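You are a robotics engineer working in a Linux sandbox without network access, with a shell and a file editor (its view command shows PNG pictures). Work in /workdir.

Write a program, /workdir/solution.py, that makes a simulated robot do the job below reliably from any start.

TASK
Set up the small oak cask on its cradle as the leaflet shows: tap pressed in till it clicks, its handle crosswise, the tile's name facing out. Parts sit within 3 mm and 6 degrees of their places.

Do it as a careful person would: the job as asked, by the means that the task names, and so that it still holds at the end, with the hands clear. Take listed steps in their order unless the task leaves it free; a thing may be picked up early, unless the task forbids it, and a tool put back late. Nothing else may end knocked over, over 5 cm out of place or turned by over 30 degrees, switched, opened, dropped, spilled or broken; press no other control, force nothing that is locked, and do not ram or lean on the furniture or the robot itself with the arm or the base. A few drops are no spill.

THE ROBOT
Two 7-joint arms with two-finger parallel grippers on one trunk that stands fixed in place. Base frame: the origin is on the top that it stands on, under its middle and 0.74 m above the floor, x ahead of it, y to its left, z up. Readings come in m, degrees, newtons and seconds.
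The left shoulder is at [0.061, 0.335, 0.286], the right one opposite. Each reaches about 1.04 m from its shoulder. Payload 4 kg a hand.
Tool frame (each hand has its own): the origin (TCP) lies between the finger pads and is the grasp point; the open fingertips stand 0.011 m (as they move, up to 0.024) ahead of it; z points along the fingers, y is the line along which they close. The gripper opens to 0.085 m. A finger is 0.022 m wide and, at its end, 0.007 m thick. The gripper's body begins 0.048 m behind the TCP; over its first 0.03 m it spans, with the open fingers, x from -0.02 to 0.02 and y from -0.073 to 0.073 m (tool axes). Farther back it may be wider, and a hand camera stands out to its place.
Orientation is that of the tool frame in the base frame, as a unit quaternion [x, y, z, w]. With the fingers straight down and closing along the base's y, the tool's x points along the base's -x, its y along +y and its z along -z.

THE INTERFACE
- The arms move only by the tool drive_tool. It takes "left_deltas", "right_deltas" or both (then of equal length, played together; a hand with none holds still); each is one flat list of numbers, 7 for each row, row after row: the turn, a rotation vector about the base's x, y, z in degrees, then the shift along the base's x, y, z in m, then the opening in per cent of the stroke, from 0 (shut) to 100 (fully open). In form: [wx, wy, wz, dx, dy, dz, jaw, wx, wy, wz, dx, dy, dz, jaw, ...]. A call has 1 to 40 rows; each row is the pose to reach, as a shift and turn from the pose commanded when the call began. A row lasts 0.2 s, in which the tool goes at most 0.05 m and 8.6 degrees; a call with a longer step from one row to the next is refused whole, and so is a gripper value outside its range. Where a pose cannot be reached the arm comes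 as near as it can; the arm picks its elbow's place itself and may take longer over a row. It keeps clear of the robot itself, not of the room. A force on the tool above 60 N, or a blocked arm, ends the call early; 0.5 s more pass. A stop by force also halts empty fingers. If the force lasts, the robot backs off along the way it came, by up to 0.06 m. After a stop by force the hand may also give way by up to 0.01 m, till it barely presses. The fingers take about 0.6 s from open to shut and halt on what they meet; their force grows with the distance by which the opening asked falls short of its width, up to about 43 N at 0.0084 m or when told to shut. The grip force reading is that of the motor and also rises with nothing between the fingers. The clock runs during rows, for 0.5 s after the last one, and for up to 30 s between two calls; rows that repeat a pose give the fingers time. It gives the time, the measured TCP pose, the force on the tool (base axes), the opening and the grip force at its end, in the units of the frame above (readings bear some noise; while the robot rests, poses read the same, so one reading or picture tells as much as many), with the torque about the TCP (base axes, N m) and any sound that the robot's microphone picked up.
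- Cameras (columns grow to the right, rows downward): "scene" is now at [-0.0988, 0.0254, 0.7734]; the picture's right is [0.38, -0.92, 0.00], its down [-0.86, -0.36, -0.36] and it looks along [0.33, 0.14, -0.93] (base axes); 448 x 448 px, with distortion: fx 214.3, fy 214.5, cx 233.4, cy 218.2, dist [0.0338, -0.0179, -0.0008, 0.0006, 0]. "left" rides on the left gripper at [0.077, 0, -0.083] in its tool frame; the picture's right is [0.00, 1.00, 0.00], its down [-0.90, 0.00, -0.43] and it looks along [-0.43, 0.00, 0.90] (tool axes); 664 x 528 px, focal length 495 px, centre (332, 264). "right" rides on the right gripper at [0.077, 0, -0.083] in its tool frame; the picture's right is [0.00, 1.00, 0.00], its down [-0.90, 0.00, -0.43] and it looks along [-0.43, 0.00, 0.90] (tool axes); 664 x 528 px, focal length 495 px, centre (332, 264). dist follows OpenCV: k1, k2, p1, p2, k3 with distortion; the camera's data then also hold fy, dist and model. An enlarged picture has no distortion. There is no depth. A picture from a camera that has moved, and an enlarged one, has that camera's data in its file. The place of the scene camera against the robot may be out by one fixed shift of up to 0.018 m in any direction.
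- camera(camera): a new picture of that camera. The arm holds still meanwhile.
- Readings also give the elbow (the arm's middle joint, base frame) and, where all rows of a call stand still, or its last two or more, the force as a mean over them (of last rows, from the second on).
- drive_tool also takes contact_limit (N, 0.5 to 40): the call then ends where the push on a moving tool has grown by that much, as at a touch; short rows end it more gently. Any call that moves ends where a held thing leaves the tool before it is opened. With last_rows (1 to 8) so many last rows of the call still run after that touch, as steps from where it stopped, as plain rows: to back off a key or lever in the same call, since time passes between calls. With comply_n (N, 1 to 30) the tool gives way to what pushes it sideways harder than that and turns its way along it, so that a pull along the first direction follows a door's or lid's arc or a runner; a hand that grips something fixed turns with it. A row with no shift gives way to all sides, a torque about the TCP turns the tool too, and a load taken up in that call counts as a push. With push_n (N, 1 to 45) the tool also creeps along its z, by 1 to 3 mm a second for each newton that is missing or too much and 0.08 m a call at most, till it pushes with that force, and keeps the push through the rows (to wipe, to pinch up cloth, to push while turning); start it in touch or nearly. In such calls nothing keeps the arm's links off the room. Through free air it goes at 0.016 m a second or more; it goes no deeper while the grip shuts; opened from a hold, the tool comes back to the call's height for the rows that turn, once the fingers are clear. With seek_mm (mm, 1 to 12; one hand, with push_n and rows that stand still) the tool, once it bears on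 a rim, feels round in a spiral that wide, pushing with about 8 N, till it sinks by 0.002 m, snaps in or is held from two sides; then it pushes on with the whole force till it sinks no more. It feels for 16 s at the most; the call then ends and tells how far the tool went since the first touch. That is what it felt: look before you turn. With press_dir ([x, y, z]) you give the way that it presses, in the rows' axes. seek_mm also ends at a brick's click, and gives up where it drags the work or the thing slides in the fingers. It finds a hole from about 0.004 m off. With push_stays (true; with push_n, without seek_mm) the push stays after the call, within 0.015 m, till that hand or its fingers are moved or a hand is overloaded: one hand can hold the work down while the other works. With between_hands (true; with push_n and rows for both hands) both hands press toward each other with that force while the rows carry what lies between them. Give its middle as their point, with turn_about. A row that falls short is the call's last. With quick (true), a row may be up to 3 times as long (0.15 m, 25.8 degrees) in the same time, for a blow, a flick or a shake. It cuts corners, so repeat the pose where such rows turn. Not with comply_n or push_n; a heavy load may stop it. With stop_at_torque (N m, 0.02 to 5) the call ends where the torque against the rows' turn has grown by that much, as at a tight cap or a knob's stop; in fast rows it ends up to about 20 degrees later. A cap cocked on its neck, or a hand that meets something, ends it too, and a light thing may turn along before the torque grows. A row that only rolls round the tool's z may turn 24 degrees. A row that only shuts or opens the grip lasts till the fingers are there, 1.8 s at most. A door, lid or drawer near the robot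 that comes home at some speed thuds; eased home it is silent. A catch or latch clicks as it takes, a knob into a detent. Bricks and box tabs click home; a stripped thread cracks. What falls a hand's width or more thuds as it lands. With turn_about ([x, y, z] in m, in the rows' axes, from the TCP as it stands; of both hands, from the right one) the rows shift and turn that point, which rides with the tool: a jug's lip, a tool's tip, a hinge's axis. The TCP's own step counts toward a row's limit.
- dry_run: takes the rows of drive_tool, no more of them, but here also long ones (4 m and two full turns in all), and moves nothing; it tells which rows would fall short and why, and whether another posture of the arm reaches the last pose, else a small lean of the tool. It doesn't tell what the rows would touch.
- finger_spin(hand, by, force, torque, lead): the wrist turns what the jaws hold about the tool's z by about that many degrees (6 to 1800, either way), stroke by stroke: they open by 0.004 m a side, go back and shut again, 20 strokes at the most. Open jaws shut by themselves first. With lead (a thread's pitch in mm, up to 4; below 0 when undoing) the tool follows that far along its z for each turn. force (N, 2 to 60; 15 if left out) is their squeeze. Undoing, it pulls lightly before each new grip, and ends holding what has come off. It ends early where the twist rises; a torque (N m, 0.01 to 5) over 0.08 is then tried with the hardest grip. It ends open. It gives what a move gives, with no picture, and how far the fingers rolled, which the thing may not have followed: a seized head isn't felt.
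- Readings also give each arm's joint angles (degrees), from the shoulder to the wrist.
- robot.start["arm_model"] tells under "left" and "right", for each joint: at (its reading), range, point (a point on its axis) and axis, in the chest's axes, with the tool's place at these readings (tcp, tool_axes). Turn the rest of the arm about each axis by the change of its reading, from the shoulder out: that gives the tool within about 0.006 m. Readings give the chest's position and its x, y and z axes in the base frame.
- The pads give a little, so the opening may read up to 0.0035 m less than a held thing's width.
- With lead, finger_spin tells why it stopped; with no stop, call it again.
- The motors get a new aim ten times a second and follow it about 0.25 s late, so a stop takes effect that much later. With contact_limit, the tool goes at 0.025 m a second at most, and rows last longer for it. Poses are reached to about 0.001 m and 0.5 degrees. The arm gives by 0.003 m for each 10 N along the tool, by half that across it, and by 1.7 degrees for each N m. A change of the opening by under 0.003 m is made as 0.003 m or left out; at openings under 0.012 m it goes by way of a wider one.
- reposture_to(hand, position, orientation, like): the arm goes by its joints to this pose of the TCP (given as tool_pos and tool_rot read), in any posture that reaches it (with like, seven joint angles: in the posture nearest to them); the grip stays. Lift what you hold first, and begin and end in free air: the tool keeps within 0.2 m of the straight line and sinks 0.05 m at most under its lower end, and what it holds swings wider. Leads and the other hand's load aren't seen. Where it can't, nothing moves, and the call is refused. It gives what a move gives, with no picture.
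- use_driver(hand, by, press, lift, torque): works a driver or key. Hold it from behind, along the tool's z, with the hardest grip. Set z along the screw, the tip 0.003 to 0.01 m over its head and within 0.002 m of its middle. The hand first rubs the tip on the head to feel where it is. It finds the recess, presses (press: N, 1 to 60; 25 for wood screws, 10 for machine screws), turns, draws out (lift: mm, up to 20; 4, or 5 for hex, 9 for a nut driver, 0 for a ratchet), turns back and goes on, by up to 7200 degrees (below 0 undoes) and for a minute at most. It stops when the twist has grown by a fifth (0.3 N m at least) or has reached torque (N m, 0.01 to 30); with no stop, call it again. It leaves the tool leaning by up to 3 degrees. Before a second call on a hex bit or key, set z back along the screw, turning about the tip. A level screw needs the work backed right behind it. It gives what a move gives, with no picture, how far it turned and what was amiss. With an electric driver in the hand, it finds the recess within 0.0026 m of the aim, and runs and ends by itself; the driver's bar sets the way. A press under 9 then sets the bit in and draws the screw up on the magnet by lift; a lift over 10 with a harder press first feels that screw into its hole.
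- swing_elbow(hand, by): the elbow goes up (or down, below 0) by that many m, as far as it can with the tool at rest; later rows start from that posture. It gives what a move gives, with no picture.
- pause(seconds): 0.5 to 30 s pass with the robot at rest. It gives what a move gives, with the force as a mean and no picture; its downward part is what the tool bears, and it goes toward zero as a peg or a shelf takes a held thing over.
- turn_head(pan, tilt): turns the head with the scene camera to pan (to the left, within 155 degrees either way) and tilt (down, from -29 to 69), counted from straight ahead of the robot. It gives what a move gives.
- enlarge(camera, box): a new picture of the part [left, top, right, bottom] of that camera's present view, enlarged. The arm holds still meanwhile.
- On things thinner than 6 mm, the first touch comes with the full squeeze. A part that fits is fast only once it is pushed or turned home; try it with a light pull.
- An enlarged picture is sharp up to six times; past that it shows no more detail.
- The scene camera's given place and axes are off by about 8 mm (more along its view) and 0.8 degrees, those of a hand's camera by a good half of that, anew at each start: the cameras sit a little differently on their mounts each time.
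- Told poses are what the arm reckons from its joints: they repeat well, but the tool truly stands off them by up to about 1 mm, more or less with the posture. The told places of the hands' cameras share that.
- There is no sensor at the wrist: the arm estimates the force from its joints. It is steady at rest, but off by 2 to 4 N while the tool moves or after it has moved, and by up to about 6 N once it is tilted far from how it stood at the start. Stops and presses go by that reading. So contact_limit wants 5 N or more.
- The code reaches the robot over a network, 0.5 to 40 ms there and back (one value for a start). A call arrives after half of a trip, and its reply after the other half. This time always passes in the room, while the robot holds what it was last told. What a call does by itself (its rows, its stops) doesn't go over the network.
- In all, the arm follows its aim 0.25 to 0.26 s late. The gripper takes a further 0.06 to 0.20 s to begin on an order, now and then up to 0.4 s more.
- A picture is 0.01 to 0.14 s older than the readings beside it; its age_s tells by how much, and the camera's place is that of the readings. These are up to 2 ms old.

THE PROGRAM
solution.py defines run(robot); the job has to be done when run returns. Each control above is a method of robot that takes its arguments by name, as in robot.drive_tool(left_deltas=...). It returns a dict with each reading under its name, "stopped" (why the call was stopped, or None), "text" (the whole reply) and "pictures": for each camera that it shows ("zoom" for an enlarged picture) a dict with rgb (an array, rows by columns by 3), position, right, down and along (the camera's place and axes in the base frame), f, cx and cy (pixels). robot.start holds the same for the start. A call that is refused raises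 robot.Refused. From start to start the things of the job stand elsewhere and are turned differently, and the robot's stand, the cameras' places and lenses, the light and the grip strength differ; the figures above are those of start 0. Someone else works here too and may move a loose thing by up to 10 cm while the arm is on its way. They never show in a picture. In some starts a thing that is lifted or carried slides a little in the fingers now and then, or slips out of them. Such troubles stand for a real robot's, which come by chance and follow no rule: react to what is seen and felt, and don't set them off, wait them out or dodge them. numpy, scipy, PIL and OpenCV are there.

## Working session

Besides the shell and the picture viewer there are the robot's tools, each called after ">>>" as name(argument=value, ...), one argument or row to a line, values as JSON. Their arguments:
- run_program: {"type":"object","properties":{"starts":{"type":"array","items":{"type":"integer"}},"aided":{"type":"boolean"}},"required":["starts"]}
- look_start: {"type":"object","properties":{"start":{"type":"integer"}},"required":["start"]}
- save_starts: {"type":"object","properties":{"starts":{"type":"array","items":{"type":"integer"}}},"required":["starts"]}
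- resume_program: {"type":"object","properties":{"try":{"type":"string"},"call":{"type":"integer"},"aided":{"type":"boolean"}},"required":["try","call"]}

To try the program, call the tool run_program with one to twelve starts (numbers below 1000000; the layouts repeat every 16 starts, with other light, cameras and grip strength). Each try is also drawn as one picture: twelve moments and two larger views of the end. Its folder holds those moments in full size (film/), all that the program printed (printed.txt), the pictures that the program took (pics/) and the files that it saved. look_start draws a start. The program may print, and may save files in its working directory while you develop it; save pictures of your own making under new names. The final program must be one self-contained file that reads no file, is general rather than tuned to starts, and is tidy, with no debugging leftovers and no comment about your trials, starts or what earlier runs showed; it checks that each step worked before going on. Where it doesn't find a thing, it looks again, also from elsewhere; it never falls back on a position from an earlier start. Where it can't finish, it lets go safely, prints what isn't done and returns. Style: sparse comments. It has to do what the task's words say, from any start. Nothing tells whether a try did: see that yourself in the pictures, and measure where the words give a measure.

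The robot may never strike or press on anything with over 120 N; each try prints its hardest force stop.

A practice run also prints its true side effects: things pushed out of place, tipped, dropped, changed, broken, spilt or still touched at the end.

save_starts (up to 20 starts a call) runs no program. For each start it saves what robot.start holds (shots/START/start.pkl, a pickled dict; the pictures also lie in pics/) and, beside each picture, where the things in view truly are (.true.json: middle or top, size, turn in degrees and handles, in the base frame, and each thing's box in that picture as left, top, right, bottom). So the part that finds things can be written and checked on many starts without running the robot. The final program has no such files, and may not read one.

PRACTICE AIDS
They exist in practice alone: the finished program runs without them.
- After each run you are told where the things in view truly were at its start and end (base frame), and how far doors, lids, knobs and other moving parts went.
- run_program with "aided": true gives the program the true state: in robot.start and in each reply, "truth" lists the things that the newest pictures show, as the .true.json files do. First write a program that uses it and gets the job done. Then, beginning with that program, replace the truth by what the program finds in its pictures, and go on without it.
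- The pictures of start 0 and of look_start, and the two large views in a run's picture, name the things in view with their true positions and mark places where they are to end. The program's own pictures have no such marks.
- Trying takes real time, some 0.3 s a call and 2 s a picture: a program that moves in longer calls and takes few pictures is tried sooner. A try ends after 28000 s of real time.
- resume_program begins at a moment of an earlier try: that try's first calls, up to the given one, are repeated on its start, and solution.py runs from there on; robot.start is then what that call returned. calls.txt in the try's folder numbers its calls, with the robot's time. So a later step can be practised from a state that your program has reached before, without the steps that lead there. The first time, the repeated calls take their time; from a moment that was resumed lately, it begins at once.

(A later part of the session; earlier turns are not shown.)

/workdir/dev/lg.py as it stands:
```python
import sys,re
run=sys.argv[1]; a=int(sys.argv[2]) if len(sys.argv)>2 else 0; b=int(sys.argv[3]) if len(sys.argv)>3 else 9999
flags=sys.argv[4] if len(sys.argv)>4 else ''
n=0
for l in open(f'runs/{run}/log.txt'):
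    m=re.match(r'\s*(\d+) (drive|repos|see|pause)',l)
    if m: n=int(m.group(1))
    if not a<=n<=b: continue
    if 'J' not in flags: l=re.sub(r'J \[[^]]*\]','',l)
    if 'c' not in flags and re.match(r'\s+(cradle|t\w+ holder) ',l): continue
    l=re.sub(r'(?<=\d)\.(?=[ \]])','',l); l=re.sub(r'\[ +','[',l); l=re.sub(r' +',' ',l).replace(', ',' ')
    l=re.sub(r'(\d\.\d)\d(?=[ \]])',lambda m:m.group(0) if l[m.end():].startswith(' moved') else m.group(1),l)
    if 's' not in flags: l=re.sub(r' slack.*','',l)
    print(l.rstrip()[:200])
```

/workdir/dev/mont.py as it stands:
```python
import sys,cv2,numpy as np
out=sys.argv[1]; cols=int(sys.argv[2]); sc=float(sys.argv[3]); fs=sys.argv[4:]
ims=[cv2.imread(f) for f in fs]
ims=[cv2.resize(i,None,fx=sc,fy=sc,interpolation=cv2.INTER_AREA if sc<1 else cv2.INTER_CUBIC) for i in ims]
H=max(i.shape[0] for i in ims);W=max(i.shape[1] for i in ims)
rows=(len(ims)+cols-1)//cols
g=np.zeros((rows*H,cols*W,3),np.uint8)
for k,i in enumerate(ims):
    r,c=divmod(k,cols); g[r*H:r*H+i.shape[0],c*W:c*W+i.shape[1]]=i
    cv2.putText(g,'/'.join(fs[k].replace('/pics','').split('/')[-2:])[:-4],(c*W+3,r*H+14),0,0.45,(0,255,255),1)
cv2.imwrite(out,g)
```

>>> run_program(
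  starts=[41,42,43,44,45,46,47,48,49,50,55,56],
)

```text
start 41: the program ran to its end; ended at 138 s after 66 calls; force stops 0; side effects: wc cask is still touched; picture: runs/022_start41/film.png
truly, at the start (base frame, m): cask cradle middle [0.306, 0.153, 0.042], turned 90.0 degrees; name tile middle [0.113, -0.098, 0.034], turned 86.0 degrees; drip cup middle [0.36, -0.033, 0.015], turned 127.0 degrees; small oak cask middle [0.078, 0.158, 0.074], turned -178.0 degrees; tap handle middle [0.3, 0.492, 0.032], turned 115.0 degrees; vent peg middle [0.119, -0.024, 0.033], turned 86.0 degrees; wooden tap middle [0.334, 0.417, 0.028], turned -155.0 degrees; tap holder middle [0.308, 0.474, 0.012], turned 115.0 degrees; tile holder middle [0.115, -0.068, 0.012], turned 86.0 degrees; cask chock middle [0.078, 0.158, 0.02], turned 92.0 degrees
truly, at the end (base frame, m): cask cradle middle [0.306, 0.153, 0.042], turned 90.0 degrees; name tile middle [0.373, 0.12, 0.034], turned 90.0 degrees; drip cup middle [0.285, 0.236, 0.027], turned 131.0 degrees; small oak cask middle [0.286, 0.115, 0.142], turned -178.0 degrees; tap handle middle [0.3, 0.492, 0.032], turned 115.0 degrees; cask bung middle [0.277, 0.542, 0.031], turned 115.0 degrees; vent peg middle [0.119, -0.024, 0.033], turned 86.0 degrees; wooden tap middle [0.334, 0.417, 0.028], turned -155.0 degrees; tile holder middle [0.115, -0.068, 0.012], turned 86.0 degrees; cask chock middle [0.079, 0.156, 0.02], turned 92.0 degrees; tap holder middle [0.308, 0.474, 0.012], turned 115.0 degrees
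TROUBLE 64 the cask is not where it was expected

start 42: the program ran to its end; ended at 518 s after 250 calls; force stops 0; side effects: none; picture: runs/022_start42/film.png
truly, at the start (base frame, m): cask cradle middle [0.306, 0.152, 0.042], turned 90.0 degrees; name tile middle [0.148, -0.173, 0.034], turned 110.0 degrees; drip cup middle [0.351, -0.119, 0.015], turned 103.0 degrees; small oak cask middle [0.103, 0.151, 0.074], turned -163.0 degrees; tap handle middle [0.262, 0.435, 0.032], turned 125.0 degrees; cask bung middle [0.231, 0.48, 0.031], turned 125.0 degrees; vent peg middle [0.122, -0.103, 0.033], turned 110.0 degrees; wooden tap middle [0.309, 0.366, 0.028], turned -145.0 degrees; tap holder middle [0.273, 0.418, 0.012], turned 125.0 degrees; tile holder middle [0.137, -0.145, 0.012], turned 110.0 degrees; cask chock middle [0.103, 0.151, 0.02], turned 107.0 degrees
truly, at the end (base frame, m): cask cradle middle [0.307, 0.153, 0.042], turned 90.0 degrees; name tile middle [0.374, 0.12, 0.034], turned 90.0 degrees; drip cup middle [0.286, 0.237, 0.027], turned 104.0 degrees; small oak cask middle [0.286, 0.122, 0.118], turned -180.0 degrees; tap handle middle [0.285, 0.238, 0.109], turned -91.0 degrees; cask bung middle [0.286, 0.122, 0.181], turned 120.0 degrees; vent peg middle [0.286, 0.122, 0.2], turned 89.0 degrees; wooden tap middle [0.286, 0.211, 0.085], turned 180.0 degrees; tap holder middle [0.274, 0.417, 0.012], turned 125.0 degrees; tile holder middle [0.138, -0.145, 0.012], turned 110.0 degrees

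start 43: the program ran to its end; ended at 516 s after 257 calls; force stops 0; side effects: none; picture: runs/022_start43/film.png
truly, at the start (base frame, m): cask cradle middle [0.306, 0.253, 0.042], turned 90.0 degrees; drip cup middle [0.24, -0.05, 0.015], turned 96.0 degrees; small oak cask middle [0.135, 0.167, 0.074], turned 174.0 degrees; tap handle middle [0.267, 0.602, 0.032], turned 109.0 degrees; cask bung middle [0.249, 0.654, 0.031], turned 109.0 degrees; vent peg middle [0.129, 0.001, 0.033], turned 96.0 degrees; wooden tap middle [0.294, 0.524, 0.028], turned -161.0 degrees; tap holder middle [0.274, 0.583, 0.012], turned 109.0 degrees; tile holder middle [0.133, -0.044, 0.012], turned 96.0 degrees; cask chock middle [0.135, 0.167, 0.02], turned 84.0 degrees
truly, at the end (base frame, m): cask cradle middle [0.307, 0.252, 0.042], turned 90.0 degrees; name tile middle [0.374, 0.22, 0.034], turned 90.0 degrees; drip cup middle [0.286, 0.336, 0.027], turned 98.0 degrees; small oak cask middle [0.286, 0.222, 0.118], turned -180.0 degrees; tap handle middle [0.285, 0.338, 0.109], turned 89.0 degrees; cask bung middle [0.286, 0.221, 0.181], turned 120.0 degrees; vent peg middle [0.286, 0.222, 0.199], turned 91.0 degrees; wooden tap middle [0.285, 0.311, 0.085], turned -180.0 degrees; tap holder middle [0.274, 0.583, 0.012], turned 109.0 degrees; tile holder middle [0.133, -0.044, 0.012], turned 96.0 degrees

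start 44: the program ran to its end; ended at 505 s after 254 calls; force stops 0; side effects: none; picture: runs/022_start44/film.png
truly, at the start (base frame, m): cask cradle middle [0.306, 0.153, 0.042], turned 90.0 degrees; name tile middle [0.206, -0.163, 0.034], turned 115.0 degrees; drip cup middle [0.38, -0.083, 0.015], turned 124.0 degrees; small oak cask middle [0.124, 0.184, 0.074], turned 178.0 degrees; tap handle middle [0.273, 0.486, 0.032], turned 59.0 degrees; cask bung middle [0.301, 0.533, 0.031], turned 59.0 degrees; wooden tap middle [0.231, 0.415, 0.028], turned 149.0 degrees; tap holder middle [0.263, 0.469, 0.012], turned 59.0 degrees; tile holder middle [0.193, -0.136, 0.012], turned 115.0 degrees
truly, at the end (base frame, m): cask cradle middle [0.306, 0.152, 0.042], turned 90.0 degrees; name tile middle [0.373, 0.12, 0.034], turned 91.0 degrees; drip cup middle [0.285, 0.236, 0.027], turned 123.0 degrees; small oak cask middle [0.285, 0.121, 0.118], turned -180.0 degrees; tap handle middle [0.285, 0.237, 0.109], turned 89.0 degrees; cask bung middle [0.286, 0.12, 0.181], turned 59.0 degrees; vent peg middle [0.286, 0.12, 0.199], turned 120.0 degrees; wooden tap middle [0.285, 0.21, 0.085], turned -180.0 degrees; tap holder middle [0.263, 0.469, 0.012], turned 59.0 degrees; tile holder middle [0.193, -0.136, 0.012], turned 115.0 degrees

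start 45: the program ran to its end; ended at 500 s after 252 calls; force stops 0; side effects: none; picture: runs/022_start45/film.png
truly, at the start (base frame, m): cask cradle middle [0.306, 0.152, 0.042], turned 90.0 degrees; name tile middle [0.121, -0.105, 0.034], turned 67.0 degrees; drip cup middle [0.377, -0.095, 0.015], turned 102.0 degrees; small oak cask middle [0.072, 0.163, 0.074], turned -176.0 degrees; tap handle middle [0.283, 0.439, 0.032], turned 95.0 degrees; cask bung middle [0.278, 0.494, 0.031], turned 95.0 degrees; vent peg middle [0.15, -0.036, 0.033], turned 67.0 degrees; wooden tap middle [0.29, 0.357, 0.028], turned -175.0 degrees; tap holder middle [0.285, 0.419, 0.012], turned 95.0 degrees; tile holder middle [0.132, -0.078, 0.012], turned 67.0 degrees
truly, at the end (base frame, m): cask cradle middle [0.306, 0.152, 0.042], turned 90.0 degrees; name tile middle [0.374, 0.12, 0.034], turned 91.0 degrees; drip cup middle [0.285, 0.236, 0.027], turned 103.0 degrees; small oak cask middle [0.285, 0.121, 0.118], turned -180.0 degrees; tap handle middle [0.285, 0.237, 0.109], turned 90.0 degrees; cask bung middle [0.286, 0.12, 0.181], turned 90.0 degrees; vent peg middle [0.286, 0.12, 0.199], turned 61.0 degrees; wooden tap middle [0.286, 0.21, 0.085], turned -180.0 degrees; tap holder middle [0.285, 0.419, 0.012], turned 95.0 degrees; tile holder middle [0.132, -0.078, 0.012], turned 67.0 degrees

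start 46: the program ran to its end; ended at 258 s after 126 calls; force stops 0; side effects: wc cask is still touched; wc key is still touched; picture: runs/022_start46/film.png
truly, at the start (base frame, m): cask cradle middle [0.306, 0.153, 0.042], turned 90.0 degrees; name tile middle [0.106, -0.126, 0.034], turned 84.0 degrees; drip cup middle [0.347, -0.029, 0.015], turned 117.0 degrees; small oak cask middle [0.121, 0.162, 0.074], turned 162.0 degrees; tap handle middle [0.235, 0.466, 0.032], turned 111.0 degrees; cask bung middle [0.216, 0.517, 0.031], turned 111.0 degrees; wooden tap middle [0.264, 0.389, 0.028], turned -159.0 degrees; tap holder middle [0.242, 0.447, 0.012], turned 111.0 degrees; cask chock middle [0.121, 0.162, 0.02], turned 72.0 degrees; tile holder middle [0.109, -0.096, 0.012], turned 84.0 degrees
truly, at the end (base frame, m): cask cradle middle [0.306, 0.153, 0.042], turned 90.0 degrees; name tile middle [0.374, 0.12, 0.034], turned 90.0 degrees; drip cup middle [0.286, 0.237, 0.027], turned 120.0 degrees; small oak cask middle [0.285, 0.122, 0.119], turned -180.0 degrees; tap handle middle [0.286, 0.238, 0.136], turned 90.0 degrees; cask bung middle [0.215, 0.517, 0.031], turned 111.0 degrees; wooden tap middle [0.285, 0.211, 0.087], turned -180.0 degrees; cask chock middle [0.121, 0.161, 0.02], turned 72.0 degrees; tap holder middle [0.241, 0.447, 0.012], turned 111.0 degrees; tile holder middle [0.109, -0.096, 0.012], turned 84.0 degrees; cask leaflet middle [-0.145, 0.364, 0.133], turned 89.0 degrees
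TROUBLE 124 the handle is not where it was expected

start 47: the program ran to its end; ended at 181 s after 81 calls; force stops 0; side effects: wc cask is still touched; picture: runs/022_start47/film.png
truly, at the start (base frame, m): cask cradle middle [0.306, 0.253, 0.042], turned 90.0 degrees; name tile middle [0.132, -0.07, 0.034], turned 95.0 degrees; drip cup middle [0.225, 0.01, 0.015], turned 67.0 degrees; small oak cask middle [0.11, 0.17, 0.074], turned 158.0 degrees; tap handle middle [0.32, 0.534, 0.032], turned 70.0 degrees; vent peg middle [0.125, 0.005, 0.033], turned 95.0 degrees; wooden tap middle [0.291, 0.457, 0.028], turned 160.0 degrees; tap holder middle [0.313, 0.516, 0.012], turned 70.0 degrees; tile holder middle [0.129, -0.04, 0.012], turned 95.0 degrees; cask chock middle [0.11, 0.17, 0.02], turned 68.0 degrees
truly, at the end (base frame, m): cask cradle middle [0.306, 0.253, 0.042], turned 90.0 degrees; name tile middle [0.373, 0.221, 0.034], turned 90.0 degrees; drip cup middle [0.285, 0.337, 0.027], turned 64.0 degrees; small oak cask middle [0.108, 0.171, 0.075], turned 157.0 degrees; cask bung middle [0.338, 0.586, 0.031], turned 70.0 degrees; vent peg middle [0.125, 0.005, 0.033], turned 95.0 degrees; cask chock middle [0.108, 0.171, 0.02], turned 68.0 degrees; tile holder middle [0.129, -0.04, 0.012], turned 95.0 degrees; tap holder middle [0.313, 0.516, 0.012], turned 70.0 degrees; cask leaflet middle [-0.102, 0.337, 0.133], turned 88.0 degrees; clay dish middle [-0.16, -0.28, 0.02], turned 150.0 degrees
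TROUBLE 59 the cask is not where it was expected
TROUBLE 69 the cask is not where it was expected
TROUBLE 79 the cask is not where it was expected

start 48: the program ran to its end; ended at 524 s after 259 calls; force stops 0; side effects: none; picture: runs/022_start48/film.png
truly, at the start (base frame, m): cask cradle middle [0.256, 0.152, 0.042], turned 90.0 degrees; name tile middle [0.155, -0.102, 0.034], turned 103.0 degrees; drip cup middle [0.268, -0.156, 0.015], turned 95.0 degrees; small oak cask middle [0.086, 0.16, 0.074], turned 174.0 degrees; tap handle middle [0.243, 0.448, 0.032], turned 107.0 degrees; cask bung middle [0.227, 0.5, 0.031], turned 107.0 degrees; wooden tap middle [0.268, 0.369, 0.028], turned -163.0 degrees; tap holder middle [0.249, 0.429, 0.012], turned 107.0 degrees; tile holder middle [0.148, -0.073, 0.012], turned 103.0 degrees
truly, at the end (base frame, m): cask cradle middle [0.256, 0.152, 0.042], turned 90.0 degrees; name tile middle [0.323, 0.118, 0.034], turned 90.0 degrees; drip cup middle [0.235, 0.235, 0.027], turned 90.0 degrees; small oak cask middle [0.235, 0.12, 0.118], turned -180.0 degrees; tap handle middle [0.235, 0.236, 0.109], turned 91.0 degrees; cask bung middle [0.235, 0.12, 0.181], turned 120.0 degrees; vent peg middle [0.235, 0.121, 0.2], turned 87.0 degrees; wooden tap middle [0.235, 0.209, 0.084], turned -180.0 degrees; tap holder middle [0.249, 0.428, 0.012], turned 107.0 degrees; tile holder middle [0.148, -0.073, 0.012], turned 103.0 degrees
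TROUBLE 37 the cup is not where it was expected

start 49: the program ran to its end; ended at 248 s after 115 calls; force stops 0; side effects: wc tap is still touched; picture: runs/022_start49/film.png
truly, at the start (base frame, m): cask cradle middle [0.356, 0.203, 0.042], turned 90.0 degrees; name tile middle [0.147, -0.108, 0.034], turned 58.0 degrees; drip cup middle [0.377, -0.094, 0.015], turned 62.0 degrees; small oak cask middle [0.159, 0.125, 0.074], turned -167.0 degrees; tap handle middle [0.323, 0.578, 0.032], turned 110.0 degrees; cask bung middle [0.304, 0.629, 0.031], turned 110.0 degrees; vent peg middle [0.187, -0.045, 0.033], turned 58.0 degrees; wooden tap middle [0.352, 0.5, 0.028], turned -160.0 degrees; tap holder middle [0.33, 0.559, 0.012], turned 110.0 degrees; cask chock middle [0.159, 0.125, 0.02], turned 103.0 degrees; tile holder middle [0.163, -0.083, 0.012], turned 58.0 degrees
truly, at the end (base frame, m): cask cradle middle [0.356, 0.203, 0.042], turned 90.0 degrees; name tile middle [0.423, 0.17, 0.034], turned 90.0 degrees; drip cup middle [0.335, 0.287, 0.027], turned 61.0 degrees; small oak cask middle [0.335, 0.172, 0.118], turned 180.0 degrees; tap handle middle [0.323, 0.578, 0.032], turned 110.0 degrees; cask bung middle [0.304, 0.629, 0.031], turned 110.0 degrees; vent peg middle [0.187, -0.045, 0.033], turned 58.0 degrees; wooden tap middle [0.292, 0.173, 0.266], turned 90.0 degrees; cask chock middle [0.16, 0.124, 0.02], turned 103.0 degrees; tile holder middle [0.163, -0.083, 0.012], turned 58.0 degrees
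TROUBLE 37 the cup is not where it was expected
TROUBLE 100 the cask is not where it was expected
TROUBLE 112 the right hand was stopped on its way

start 50: the program ran to its end; ended at 511 s after 253 calls; force stops 0; side effects: none; picture: runs/022_start50/film.png
truly, at the start (base frame, m): cask cradle middle [0.356, 0.202, 0.042], turned 90.0 degrees; name tile middle [0.161, -0.066, 0.034], turned 127.0 degrees; drip cup middle [0.385, 0.01, 0.015], turned 82.0 degrees; small oak cask middle [0.132, 0.156, 0.074], turned -147.0 degrees; tap handle middle [0.267, 0.537, 0.032], turned 111.0 degrees; cask bung middle [0.247, 0.588, 0.031], turned 111.0 degrees; vent peg middle [0.115, -0.006, 0.033], turned 127.0 degrees; wooden tap middle [0.297, 0.46, 0.028], turned -159.0 degrees; tile holder middle [0.142, -0.042, 0.012], turned 127.0 degrees; tap holder middle [0.274, 0.518, 0.012], turned 111.0 degrees; cask chock middle [0.132, 0.156, 0.02], turned 123.0 degrees
truly, at the end (base frame, m): cask cradle middle [0.356, 0.202, 0.042], turned 90.0 degrees; name tile middle [0.423, 0.17, 0.034], turned 90.0 degrees; drip cup middle [0.335, 0.286, 0.027], turned 84.0 degrees; small oak cask middle [0.335, 0.171, 0.118], turned -180.0 degrees; tap handle middle [0.334, 0.287, 0.109], turned 89.0 degrees; cask bung middle [0.335, 0.17, 0.181], turned 120.0 degrees; vent peg middle [0.335, 0.17, 0.199], turned 120.0 degrees; wooden tap middle [0.335, 0.26, 0.085], turned -180.0 degrees; tap holder middle [0.274, 0.518, 0.012], turned 112.0 degrees; tile holder middle [0.142, -0.042, 0.012], turned 127.0 degrees

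start 55: the program ran to its end; ended at 268 s after 133 calls; force stops 1, the hardest at 68 N; side effects: wc cask is still touched; picture: runs/022_start55/film.png
truly, at the start (base frame, m): cask cradle middle [0.256, 0.203, 0.042], turned 90.0 degrees; name tile middle [0.167, -0.083, 0.034], turned 89.0 degrees; drip cup middle [0.304, -0.044, 0.015], turned 69.0 degrees; small oak cask middle [0.053, 0.16, 0.074], turned -159.0 degrees; tap handle middle [0.198, 0.466, 0.032], turned 127.0 degrees; cask bung middle [0.165, 0.51, 0.031], turned 127.0 degrees; vent peg middle [0.169, -0.008, 0.033], turned 89.0 degrees; wooden tap middle [0.248, 0.401, 0.028], turned -143.0 degrees; tile holder middle [0.168, -0.053, 0.012], turned 89.0 degrees; tap holder middle [0.21, 0.45, 0.012], turned 127.0 degrees
truly, at the end (base frame, m): cask cradle middle [0.256, 0.202, 0.042], turned 90.0 degrees; name tile middle [0.323, 0.17, 0.034], turned 90.0 degrees; drip cup middle [0.235, 0.286, 0.027], turned 70.0 degrees; small oak cask middle [0.235, 0.172, 0.118], turned 180.0 degrees; tap handle middle [0.234, 0.288, 0.109], turned 90.0 degrees; cask bung middle [0.165, 0.509, 0.031], turned 127.0 degrees; wooden tap middle [0.235, 0.261, 0.085], turned 180.0 degrees; tap holder middle [0.211, 0.449, 0.012], turned 127.0 degrees; cask chock middle [0.054, 0.158, 0.02], turned 110.0 degrees; cask leaflet middle [-0.174, 0.332, 0.133], turned 88.0 degrees
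TROUBLE 130 the left hand was stopped on its way

start 56: the program ran to its end; ended at 125 s after 59 calls; force stops 0; side effects: wc cradle is still touched; picture: runs/022_start56/film.png
truly, at the start (base frame, m): cask cradle middle [0.256, 0.103, 0.042], turned 90.0 degrees; name tile middle [0.128, -0.191, 0.034], turned 74.0 degrees; drip cup middle [0.297, -0.136, 0.015], turned 106.0 degrees; small oak cask middle [0.061, 0.172, 0.074], turned -158.0 degrees; tap handle middle [0.274, 0.403, 0.032], turned 128.0 degrees; cask bung middle [0.241, 0.447, 0.031], turned 128.0 degrees; vent peg middle [0.149, -0.119, 0.033], turned 74.0 degrees; wooden tap middle [0.324, 0.338, 0.028], turned -142.0 degrees; tap holder middle [0.286, 0.387, 0.012], turned 128.0 degrees; tile holder middle [0.137, -0.162, 0.012], turned 74.0 degrees
truly, at the end (base frame, m): cask cradle middle [0.248, 0.102, 0.054], turned 90.0 degrees; name tile middle [0.313, 0.07, 0.056], turned 90.0 degrees; drip cup middle [0.23, 0.186, 0.036], turned 108.0 degrees; small oak cask middle [0.061, 0.172, 0.074], turned -158.0 degrees; tap handle middle [0.274, 0.403, 0.032], turned 128.0 degrees; cask bung middle [0.241, 0.447, 0.031], turned 128.0 degrees; vent peg middle [0.149, -0.119, 0.033], turned 74.0 degrees; wooden tap middle [0.324, 0.338, 0.028], turned -142.0 degrees; cask chock middle [0.061, 0.172, 0.02], turned 112.0 degrees; tile holder middle [0.137, -0.162, 0.012], turned 74.0 degrees; tap holder middle [0.286, 0.387, 0.012], turned 128.0 degrees; cask leaflet middle [-0.184, 0.242, 0.133], turned 86.0 degrees
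TROUBLE 57 the right hand was stopped on its way
```

```bash
cd /workdir && python3 dev/lg.py 022_start41 48 70 c | cut -c1-150; echo; python3 dev/lg.py 022_start47 50 62 c | cut -c1-150; python3 dev/mont.py dev/m.png 3 0.7 $(ls runs/022_start41/v*.jpg | tail -3) $(ls runs/022_start47/v05*.jpg | tail -3)
```

```text
 48 drive r [285.7 235.7 41.5] F [0.8 -0.3 -0.3] [-1.2 -1.0 0.5] w 55.0 g 54.4
 49 drive r [285.6 235.7 40.5] F [0.8 -0.2 -0.3] [-1.4 0.4 -0.5] w 68.8 g 0.1
 50 drive r [285.1 236.1 80.5] F [0.8 -0.2 -0.3] [-1.7 0.0 -1.8] w 68.8 g 0.1
51 see r
 cradle 0.80 moved [0.1 -0.0 -0 -0.0 -0 -0.0]
 cup 0.92 moved [-0.1 0.0 0.5 -0 -0.0 -0.1] seat [-0.3 -0.2 0.5 -0.1 0.1 0 ]
== seat_cask 51
== take_cask 51
== plan_cask 51
 slew 35
 52 drive r [274 209.2 289 ] F [0.8 -0.2 -0.3] [-0.3 -0.4 0.6] w 68.8 g 0.1
 53 repos r [294.1 28.8 292.5] F [0.8 -0.1 -0.4] [2.3 3.8 0.4] w 68.8 g 0.1
 54 repos l [345 286 297.5] F [0.4 0.5 -0.6] [2.2 3.6 0.5] w 85.1 g 0.1
 55 drive r [135.3 47.3 198.8] F [0.3 0.5 -0.6] [4.1 2.5 -0.1] w 24.3 g 0.0
56 see r
 cask 0.84 moved [0.2 -0.3 -0 -0 0 -0.0]
 57 drive r [106 47.1 121.8] F [0.3 0.5 -0.6] [4.4 3.7 2.3] w 24.3 g 0.0
58 see r
 cask 0.74 moved [0.3 -0.4 -0 -0 -0 -0.0]
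 59 drive r [90.5 65.7 122.2] F [0.3 0.4 -0.6] [4.0 0.8 1.4] w 24.3 g 0.0
60 see r
 cask 0.74 moved [-0.4 -0.0 -0 0 -0 -0 ]
 61 drive r [90 66.1 121.9] F [0.3 0.5 -0.6] [4.3 2.4 1.7] w 9.9 g 53.7
 62 drive r [90.2 66 151.9] F [0.2 0.5 -0.7] [3.2 2.3 -4.9] w 9.9 g 53.6
 63 drive r [293.8 26.9 196 ] F [0.2 0.6 -0.7] [4.3 2.8 -2.3] w 9.3 g 53.5
64 see l
 cradle 0.80 moved [-1.4 0.6 -0 0 -0 -0.0]
 cask 0.24 moved [0 0 0 0 0 0] inhand [39.5 61.9 71.9]
!! TROUBLE in seat_cask the cask is not where it was expected
PRINT TROUBLE 64 the cask is not where it was expected

 50 drive r [284.7 336.4 42.3] F [-1.2 0.1 -1.5] [-1.1 1.5 0.8] w 69.3 g 0.1
 51 drive r [285.3 336.4 83 ] F [-1.3 0.1 -1.5] [-1.3 0.3 -0.6] w 69.3 g 0.0
52 see r
 cradle 0.64 moved [-0.1 0.1 -0 -0 -0 -0.0]
 cup 0.94 moved [-0.1 0.1 -0.4 -0.3 0.0 0.1] seat [-0.3 0.1 -0.8 -0.0 0.1 -0 ]
== seat_cask 52
== take_cask 52
== plan_cask 52
 slew 55
 53 drive r [242.2 211.4 290.7] F [-1.2 0.1 -1.5] [-0.8 2.1 -0.8] w 69.3 g 0.1
 54 repos r [291.4 132.9 292.3] F [-1.2 0.0 -1.5] [-6.4 3.0 5.3] w 69.3 g 0.1
 55 repos l [343.2 386.8 297.5] F [0.3 4.0 -0.2] [-6.4 3.1 5.4] w 85.2 g 0.0
 56 drive r [127.8 65.9 198.5] F [0.4 4.0 -0.2] [-4.7 3.5 5.3] w 24.0 g 0.0
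57 see r
 cask 0.82 moved [-0.9 -0.5 0 -0.0 0 0.1]
 58 drive r [99 65.4 124.7] F [0.4 4.0 -0.3] [-4.8 3.6 8.8] w 24.9 g 0.1
59 see r
 cask 0.19 moved [0 0 0 0 0 0]
!! TROUBLE in take_cask the cask is not where it was expected
!! TROUBLE in seat_cask the cask is not where it was expected
PRINT TROUBLE 59 the cask is not where it was expected
 60 repos l [360.3 640.6 299.6] F [1.1 -0.2 -0.7] [-4.9 3.6 8.8] w 85.2 g 0.1
== find_again right 60
 61 drive r [98.5 64.8 289.4] F [1.1 -0.2 -0.8] [-5.2 4.0 6.4] w 24.0 g 0.0
 62 repos r [96.2 139.5 312.1] F [1.0 -0.2 -0.7] [-1.1 3.4 0.6] w 24.0 g 0.1
```

View /workdir/dev/m.png

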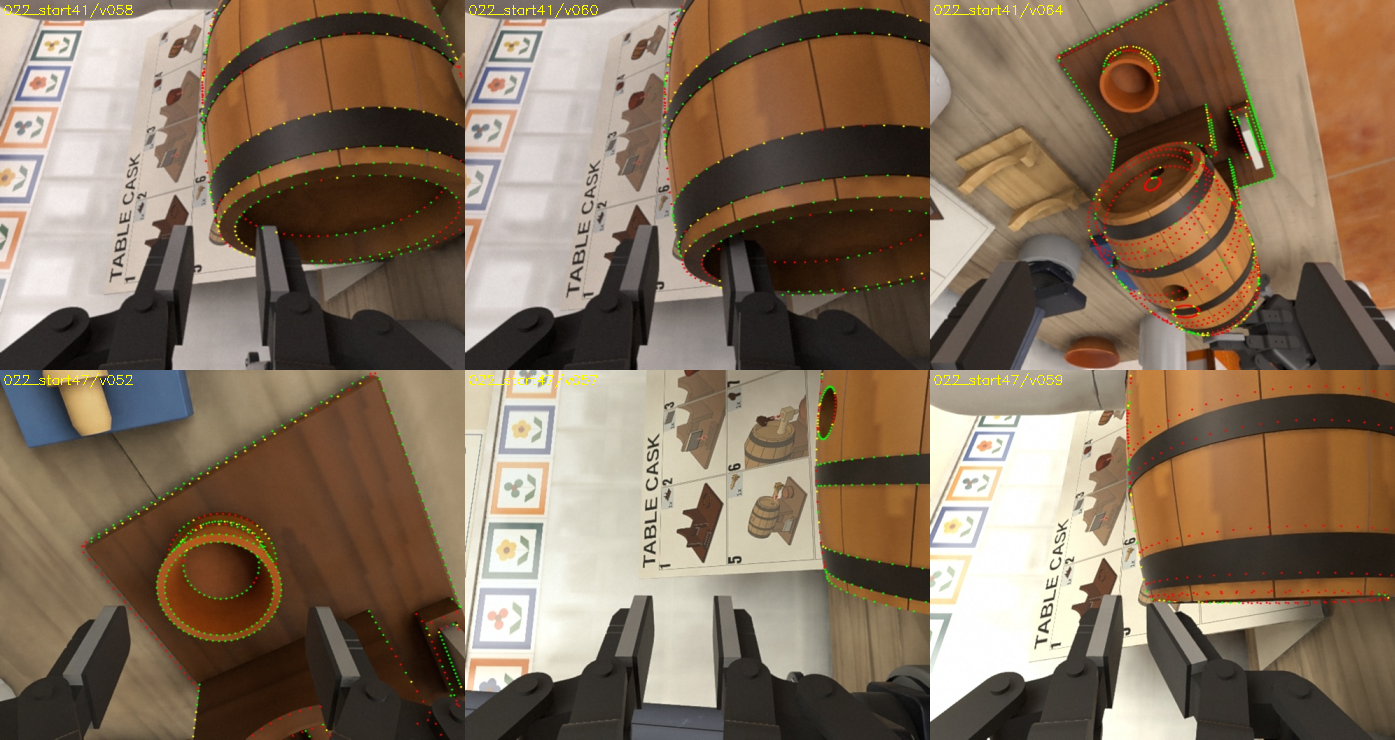

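```bash
cd /workdir && python3 dev/lg.py 022_start46 96 126 | cut -c1-150; echo; python3 dev/lg.py 022_start56 51 60 J | cut -c1-190; python3 dev/mont.py dev/m.png 3 0.7 $(ls runs/022_start46/v*.jpg | tail -4) $(ls runs/022_start56/v05*.jpg | tail -1) $(ls runs/022_start56/pics/*right*.png | tail -1)
```

```text
 96 drive l [285 247.9 106.4] F [-1.2 6.2 -1.7] [-1.9 -1.5 40.9] w 24.0 g 46.5
 97 drive l [284.3 245.3 106.8] F [-0.6 0.2 -0.8] [-2.0 -1.6 41.2] w 37.6 g 0.0
 98 drive l [283.9 265.3 141.2] F [-1.7 -1.4 -2.0] [-1.9 -1.5 41.2] w 37.6 g 0.1
99 see l
 cask 0.63 moved [0.1 0.1 0.0 -0.0 0.7 -0.0] seat [0.0 1.7 -0.0 0.0 0.2 -0.0]
 tap 0.89 moved [-0.1 -0.2 -3.2 -0.8 -2.1 0.2] seat [-1.6 0.0 -3.2 -0.2 -1.9 0.0]
== hold_down 99
== press_home tap 99
 100 drive l [285.1 292.4 131 ] F [-0.8 -1.4 -0.5] [-1.9 -1.6 41.0] w 0.0 g 37.9
 101 drive l [285.1 277.4 105.7] F [-1.8 0.7 -0.1] [-1.8 -1.4 41.0] w 0.0 g 37.5
 102 drive l [286.7 273.4 105.9] F [-2.2 7.7 -0.5] [-1.8 -1.4 40.9] w 0.0 g 37.3
 103 drive l [286.3 273 105.9] [284.3 86.6 186.6] F [-1.7 9.6 -0.7] [-2.0 -1.1 42.8] w 0.0 g 37.2
 104 drive l [287.1 272.3 104.9] [283.8 87 186 ] F [-2.7 16.3 0.6] [-2.7 -2.9 42.8] w 0.0 g 36.7
 105 drive l [287.9 271.6 105.8] [283.6 87 185.7] F [-2.9 20.6 0.4] [-1.5 -9.0 44.1] w 0.0 g 36.8
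 106 drive l [286.1 270.8 108 ] [283.5 86.9 185.6] F [-5.5 31.1 9.9] [-1.2 -14.7 44.3] w 0.0 g 37.0 heard: snap
 107 drive l [285.2 270.8 110.6] [283.4 85.2 185.7] F [3.2 9.0 -1.4] [2.6 -2.2 40.2] w 0.0 g 36.6
 108 drive l [284.2 271.4 110 ] [283.4 85.5 185.8] F [-1.1 0.2 -1.6] [-0.4 0.3 43.0] w 0.0 g 37.1
 109 drive l [284.9 292.3 131.4] F [-1.2 0.1 -0.8] [-0.5 0.2 43.0] w 0.0 g 37.4
 110 drive l [285.1 292.5 131.2] F [-1.7 0.1 0.2] [-0.6 0.1 43.0] w 43.5 g 0.2
111 see l
 cask 0.60 moved [0 -0.5 0.1 0.1 -0.1 -0.0] seat [0.1 1.4 0.0 0.2 0.0 -0.0]
 tap 0.71 moved [0.4 0.2 0.5 -0.0 0.2 -0.1] seat [-0.0 0.0 0.0 -0.1 0.0 -0.0]
== fit_part handle 111
== take handle 111
== plan handle 111
 plan: side 111.0 90.0 lean 15.0 roll 0.0
 112 drive l [284.5 292.3 291.2] F [-1.4 0.3 -2.0] [-0.5 0.2 42.9] w 43.5 g 0.1
 113 repos l [228.8 484.1 290.4] F [-0.8 -0.5 -0.9] [-0.6 0.1 42.9] w 43.5 g 0.0
 114 drive l [229.5 483.6 104.7] F [-1.7 -0.7 1.2] [-0.5 0.0 42.9] w 43.5 g 0.1
115 see l
 handle 0.90 moved [-1.1 1.2 0.0 -0.1 0.1 0.0] seat [-0.2 -0.0 0.0 -0.1 0.1 -0.0]
 116 drive l [229 478.4 90.5] F [-0.9 -0.4 -0.2] [-0.6 0.2 42.8] w 58.5 g 0.0
 117 drive l [233.2 469.7 56.4] F [-2.0 0.5 1.1] [-0.6 0.1 42.9] w 58.5 g 0.0
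118 see l
 handle 0.88 moved [-0.0 0.0 0.2 0.1 0.1 -0.0] seat [0.3 0.0 0.3 0.0 0.3 -0.0]
 119 drive l [233.2 469.7 56.6] F [-1.9 0.5 1.1] [-0.8 0.1 42.8] w 38.1 g 46.4
 120 drive l [232.9 470.2 81.5] F [-0.4 0.6 -0.5] [-0.9 0.0 42.8] w 38.1 g 46.5
== hold_down 120
== set_in handle 120
 121 drive l [285.5 241.5 179.8] F [-0.1 -0.9 -0.6] [-0.8 0.2 42.6] w 38.1 g 47.0
122 see l
 cask 0.63 moved [-0.0 0.8 0.3 0.7 -0.5 -0.0] seat [0.2 2.0 0.3 0.9 -0.5 -0.1 ]
 tap 0.77 moved [-0.6 0.3 1.8 1.1 0.6 -0.1] seat [0.4 -0.0 0.0 0.4 -0.0 -0.1]
 handle 0.54 moved [0.5 -0.2 -1.7 -0.2 -0.2 0.2] inhand [7.6 -0.1 45.8]
 123 drive l [285.2 241.7 160.7] F [-1.5 0.2 0.2] [-0.6 0.1 42.8] w 38.1 g 46.6
124 see l
 cask 0.71 moved [0.1 -0.2 0 0.0 -0.0 0.0] seat [0.2 2.1 0.3 0.9 -0.6 -0.0]
 tap 0.73 moved [0.3 0.0 0.3 0.1 0.5 -0.0] seat [0.6 -0.0 0.2 0.5 0.4 -0.3 ]
 handle 0.44 moved [-0.0 -0.0 0.0 -0.0 0.0 -0.1] inhand [7.5 -0.1 46.0]
!! TROUBLE in set_in the handle is not where it was expected
!! TROUBLE in fit_part the handle is not where it was expected
PRINT TROUBLE 124 the handle is not where it was expected

51 see r
 cup 0.93 moved [-0.2 0.0 -0.8 0.0 0.5 -0.3] seat [-0.1 -0.0 0.7 -0.0 0.2 -0 ]
== seat_cask 51
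== take_cask 51
== plan_cask 51
 slew 15
 52 drive r [234 185 288.7] F [0.5 -0.4 0.8] [1.0 1.1 -0.3] w 68.8 g 0.0 J [69 33 -5 64 4 83 -14]
 53 repos r [240.1 -20.3 292.4] F [0.5 -0.4 0.8] [0.5 0.8 2.3] w 68.8 g 0.2 J [1 40 -2 142 -77 88 92]
 54 repos l [293.6 237.7 297.7] F [0.0 0.1 -0.1] [0.4 0.8 2.3] w 85.1 g 0.1 J [-11 -2 -10 114 -18 78 -59]
 55 drive r [144.7 70.7 198.6] F [0.1 0.2 -0.1] [0.2 0.8 2.4] w 24.0 g 0.1 J [26 59 -11 111 -63 86 76]
56 see r
 cask 0.79 moved [-0.2 -0.5 0 -0 0 -0.1]
 57 drive r [110.6 75.4 143.8] F [0.2 0.0 -0.3] [1.8 13.8 50.5] w 22.4 g 0.1 J [24 67 -12 131 -85 74 110]
!! TROUBLE in take_cask the right hand was stopped on its way
!! TROUBLE in seat_cask the right hand was stopped on its way
PRINT TROUBLE 57 the right hand was stopped on its way
```

View /workdir/dev/m.png

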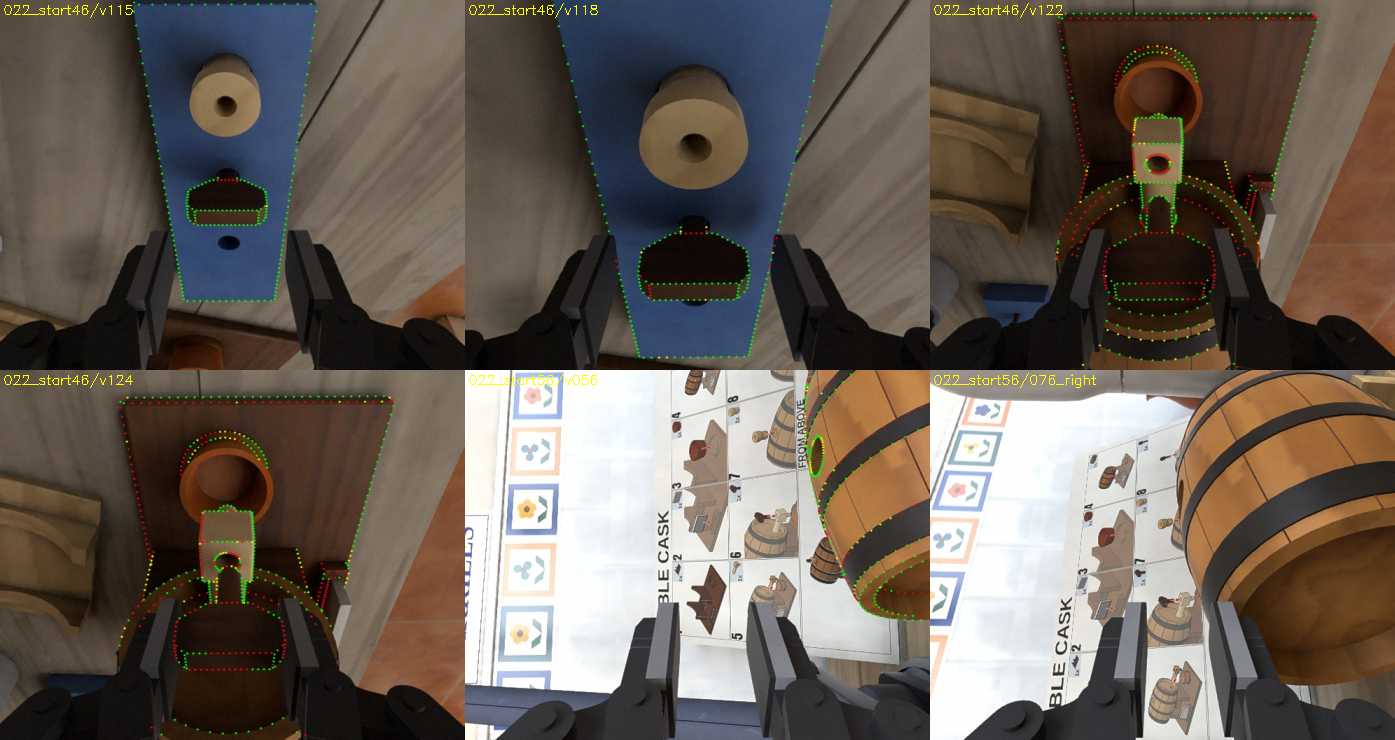

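```bash
cd /workdir && ls runs/022_start56/ runs/022_start56/film runs/022_start56/pics | tr '\n' ' ' | sed 's/[psvc][0-9]*\.\(pkl\|jpg\) //g' | cut -c1-900; python3 dev/mont.py dev/m.png 2 1 $(ls runs/022_start56/pics/*left*.png | tail -1) $(ls runs/022_start56/film/* | tail -1)
```

```text
runs/022_start56/: calls.txt cend.pkl film film.png log.txt pics printed.txt solution.py  runs/022_start56/film: 00_0s.png 01_16s.png 02_23s.png 03_40s.png 04_54s.png 05_63s.png 06_75s.png 07_82s.png 08_97s.png 09_110s.png 10_116s.png 11_125s.png  runs/022_start56/pics: 000_left.json 000_left.png 000_right.json 000_right.png 000_scene.json 000_scene.png 003_left.json 003_left.png 005_left.json 005_left.png 009_left.json 009_left.png 015_right.json 015_right.png 018_right.json 018_right.png 020_right.json 020_right.png 024_right.json 024_right.png 028_right.json 028_right.png 033_right.json 033_right.png 035_right.json 035_right.png 043_right.json 043_right.png 048_right.json 048_right.png 052_right.json 052_right.png 057_right.json 057_right.png 059_right.json 059_right.png 065_right.json 065_right.png 073_right.json 073_right.png 075_left.json 075_left.png 076_right.json 076_right.png 
```

View /workdir/dev/m.png

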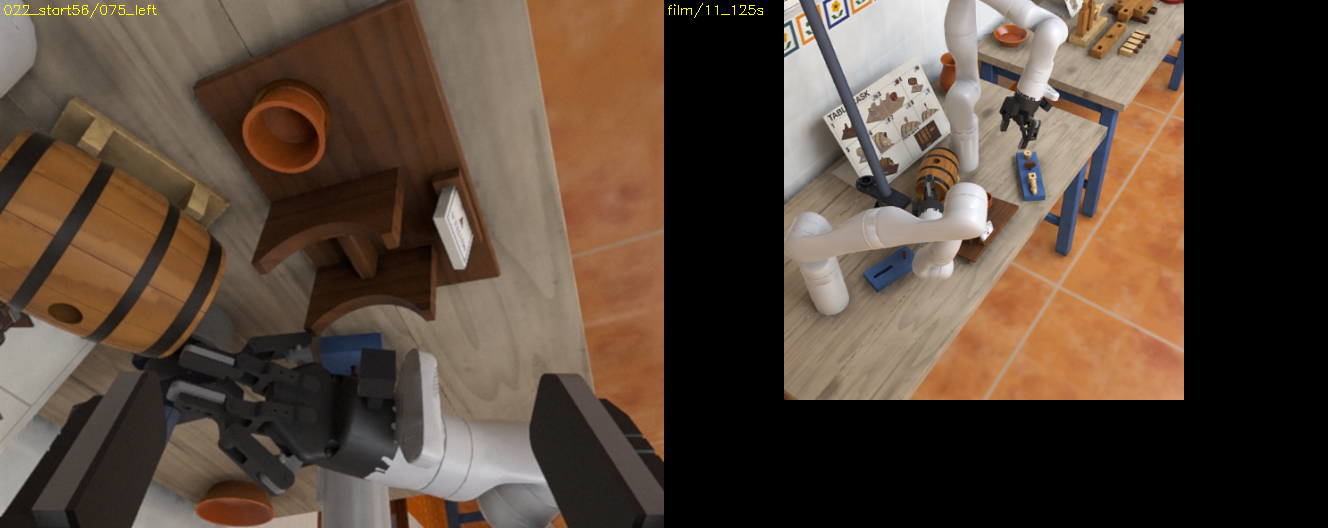

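```bash
cd /workdir && python3 dev/lg.py 022_start48 34 42 | cut -c1-150; echo; python3 dev/lg.py 022_start49 35 42 | cut -c1-150;  python3 dev/lg.py 022_start49 96 113 c | cut -c1-150; echo; python3 dev/lg.py 022_start55 121 131 J| cut -c1-190; python3 dev/mont.py dev/m.png 3 0.7 runs/022_start48/v037.jpg runs/022_start49/v037.jpg runs/022_start49/v100.jpg $(ls runs/022_start55/v*.jpg | tail -2) $(ls runs/022_start55/pics/*left*.png | tail -1)
```

```text
 34 drive r [316 114.4 290.3] F [0.5 -0.9 0.9] [-0.5 0.5 0.3] w 21.8 g 0.0
 35 repos r [277 -142.9 290.5] F [0.5 -0.9 0.9] [0.4 0.2 0.9] w 21.8 g 0.0
 36 drive r [277.4 -142.9 77.8] F [0.5 -0.9 0.9] [-0.4 0.3 1.8] w 21.8 g 0.1
37 see r
 cup 0.07 moved [0 0 0 0 0 0]
!! TROUBLE in take the cup is not where it was expected
!! TROUBLE in fit_part the cup is not where it was expected
PRINT TROUBLE 37 the cup is not where it was expected
== find_again right 37
 38 drive r [277.7 -142.9 289.2] F [0.5 -0.9 0.7] [-1.3 0.3 0.3] w 21.8 g 0.1
 39 repos r [234.2 -158.1 312.2] F [0.6 -0.9 0.7] [0.4 1.0 -0.1] w 21.8 g 0.1
40 see r
 cup 0.09 moved [0 0 0 0 0 0]
40 see r
 cup 0.97 moved [-0.1 -0.0 -0 0 -0 0 ]
== fit_part cup 40
== take cup 40
== plan cup 40
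 plan: side 60.0 60.0 lean 0.0 roll 0.0
 41 repos r [335.8 -153.1 290.2] F [0.5 -0.9 0.7] [-0.2 0.1 0.1] w 21.8 g 0.2
 42 drive r [335.8 -153.6 80.6] F [0.5 -0.8 0.7] [-0.1 -0.5 1.5] w 21.8 g 0.0

 35 repos r [378 -94.7 290.4] F [0.4 -0.9 0.3] [1.4 0.6 -0.8] w 21.6 g 0.1
 36 drive r [377.8 -94.2 80.7] F [0.4 -0.9 0.3] [2.3 0.5 1.9] w 21.6 g 0.1
37 see r
 cup 0.05 moved [0 0 0 0 0 0]
!! TROUBLE in take the cup is not where it was expected
!! TROUBLE in fit_part the cup is not where it was expected
PRINT TROUBLE 37 the cup is not where it was expected
== find_again right 37
 38 drive r [377 -94 289.9] F [0.4 -0.9 0.2] [-0.3 -0.5 -1.4] w 21.6 g 0.0
 39 repos r [344 -94.3 311.7] F [0.4 -0.8 0.2] [-0.7 0.0 -0.7] w 21.6 g 0.1
40 see r
 cup 0.01 moved [0 0 0 0 0 0]
40 see r
 cup 0.91 moved [-0.1 -0.1 -0 -0 -0 0 ]
== fit_part cup 40
== take cup 40
== plan cup 40
 plan: side 60.0 60.0 lean 0.0 roll 0.0
 41 repos r [383.8 -11.5 289.9] F [0.2 -0.8 0.1] [0.7 -0.7 -1.4] w 21.6 g 0.0
 42 drive r [382.5 -12.4 80.5] F [0.3 -0.8 0.1] [0.1 -0.9 1.0] w 21.6 g 0.1
 96 drive r [334.4 136.8 186.1] F [1.7 0.2 -2.0] [0.0 0.6 40.5] w 66.4 g 22.0
== set_in tap 96
 97 drive l [335.6 342.6 106.6] F [1.0 0.4 -0.7] [-0.1 0.5 40.4] w 23.9 g 59.9
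98 see l
 cradle 0.52 moved [-1.3 -0.7 -0 0 0.0 -0.3 ]
 cask 0.76 moved [-1.1 -0.0 -0.0 -0.2 -0.9 -0.2] seat [0.0 1.6 -0.0 -0.0 -0.9 -0.0]
 tap 0.64 moved [0.2 -0.0 -0.2 -0.1 -0.1 -0.3] inhand [-1.9 0.0 15.5]
 99 drive l [335.4 319.2 106.7] F [1.4 1.5 -2.6] [-0.1 0.4 40.4] w 23.9 g 59.7
100 see l
 cradle 0.23 moved [0.2 1.2 -0 -0 -0 -0.1]
 cask 0.84 moved [0.2 0.8 -0.0 -0.0 0.8 -0.1] seat [0 1.2 -0.0 -0.0 -0.1 -0 ]
 tap 0.71 moved [-0.3 -0 -0.6 0.0 -0.0 0 ] inhand [-1.9 0.0 15.5]
!! TROUBLE in set_in the cask is not where it was expected
!! TROUBLE in fit_part the cask is not where it was expected
PRINT TROUBLE 100 the cask is not where it was expected
 101 drive r [334.5 134.4 185.9] F [1.4 1.5 -2.6] [-0.2 1.4 27.5] w 66.8 g 23.3
 102 drive r [333.1 133.2 187.4] F [1.4 1.5 -2.5] [0.1 0.0 -1.1] w 63.2 g 0.9 STOP stopped in row 4 (right hand): the held thing left the tool; the co
 103 drive r [333.1 132.8 288.8] F [1.5 1.6 -2.6] [1.1 0.4 -2.3] w 63.2 g 0.2
 104 repos r [400.4 -250 300.2] F [1.4 1.5 -2.6] [0.9 1.7 1.0] w 63.2 g 0.2
== find_again left 104
 105 drive l [335.3 319.2 291.3] F [1.1 -0.1 -1.3] [0.9 1.6 0.8] w 23.9 g 59.8
 106 repos l [301.2 170.2 312.3] F [1.2 1.1 -2.0] [0.8 1.7 0.9] w 23.9 g 59.5
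107 see l
 cradle 0.91 moved [0.2 -0.5 -0 -0 0 0.3]
107 see l
 cradle 0.91 moved [0.0 -0.0 -0 -0 -0 0.0]
== fit_part tap 107
== hold_down 107
 108 drive r [400.4 -249.8 300.1] F [1.2 1.3 -2.1] [0.8 1.6 0.7] w 63.2 g 0.1
REFUSED reposture_to right it found no way there; nothing moved
 109 drive r [335.7 120.7 289 ] F [1.2 15.9 -1.7] [0.5 -16.9 -2.3] w 63.2 g 0.5
 110 drive r [333.9 125.2 245 ] F [0.5 0.4 -2.3] [2.1 -0.5 -1.1] w 63.2 g 0.1
111 see r
 cradle 0.82 moved [0.6 -0.7 0 0.0 -0.0 0.1]
 cask 0.87 moved [0.5 0.9 0.0 0.4 0.2 0.0] seat [-0.1 2.8 0.0 0.4 0.1 -0.0]
 112 drive r [337.4 139.1 203 ] F [-1.4 2.1 -14.6] [2.9 -4.1 15.5] w 63.2 g 0.1
!! TROUBLE in hold_down the right hand was stopped on its way
!! TROUBLE in fit_part the right hand was stopped on its way
PRINT TROUBLE 112 the right hand was stopped on its way

 121 drive l [203 467.9 86.3] F [-0.6 -0.9 -0.6] [0.4 0.3 42.8] w 9.9 g 51.4 J [-172 -50 -97 134 134 -64 -109]
== hold_down 121
== set_in handle 121
 122 drive l [237.7 288.2 185.6] F [0.0 0.7 0.3] [0.4 0.2 42.8] w 9.9 g 52.0 J [-106 -39 -76 129 148 -77 -131]
123 see l
 cask 0.84 moved [-0.0 0.1 -0.2 0.5 0.6 -0.1] seat [0.3 1.9 -0.0 0.7 -0.2 -0.3 ]
 tap 0.84 moved [-0.7 -0.3 0.8 -0.5 0.7 0.4] seat [-0.3 -0.4 0.0 1.1 -0.1 0.3]
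 handle 0.97 moved [-0.8 -1.0 -1.3 -0.4 0.3 1.3] inhand [8.0 0.1 51.6]
 124 drive l [238.6 288 164.9] F [0.0 -0.4 0.2] [-1.6 -1.1 44.3] w 9.9 g 52.0 J [-108 -40 -82 131 147 -73 -131] the left forearm leant on something up to 10 N
125 see l
 cask 0.29 moved [-0.9 0.0 0.2 -0.2 0.1 0.5] seat [-0.1 1.6 0.2 0.4 -0.1 0.2]
 tap 0.77 moved [0.3 -2.2 0.2 0.0 -0.4 1.2] seat [-0.1 -0.5 0.4 1.3 -0.4 1.0]
 handle 0.93 moved [0.1 0.3 -0.5 0.0 -0.0 0.0] inhand [8 0.2 51.7 ]
 126 drive l [237.2 288.4 160.2] F [0.3 0.2 -0.3] [2.0 -1.3 42.5] w 9.9 g 51.5 J [-109 -39 -83 132 147 -71 -133] the left forearm leant on something up to 23 N
 127 drive l [237.7 288 152.5] F [4.3 0.4 0.9] [-2.0 0.6 47.5] w 9.9 g 51.5 J [-110 -39 -85 132 146 -70 -131] the left forearm leant on something up to 12 N
 128 drive l [238.2 287.5 150.5] F [3.0 0.8 1.1] [0.2 0.4 57.8] w 9.9 g 51.6 J [-110 -39 -85 133 145 -70 -131] the left forearm leant on something up to 32 N | hardest press of base trunk or
 129 drive l [239.3 286.6 152.1] F [-1.3 1.8 0.2] [-1.9 1.5 15.7] w 13.6 g 0.1 J [-110 -39 -85 132 145 -70 -131] STOP stopped in row 1 (right hand): the force on the tool passed its limit at
 130 drive l [245.2 288.4 181 ] F [-1.5 0.8 -0.4] [-0.3 -1.7 5.0] w 13.6 g 0.1 J [-108 -38 -80 128 149 -75 -134] STOP stopped in row 5 (right hand): the held thing left the tool; the command
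!! TROUBLE in set_in the left hand was stopped on its way
!! TROUBLE in fit_part the left hand was stopped on its way
PRINT TROUBLE 130 the left hand was stopped on its way
```

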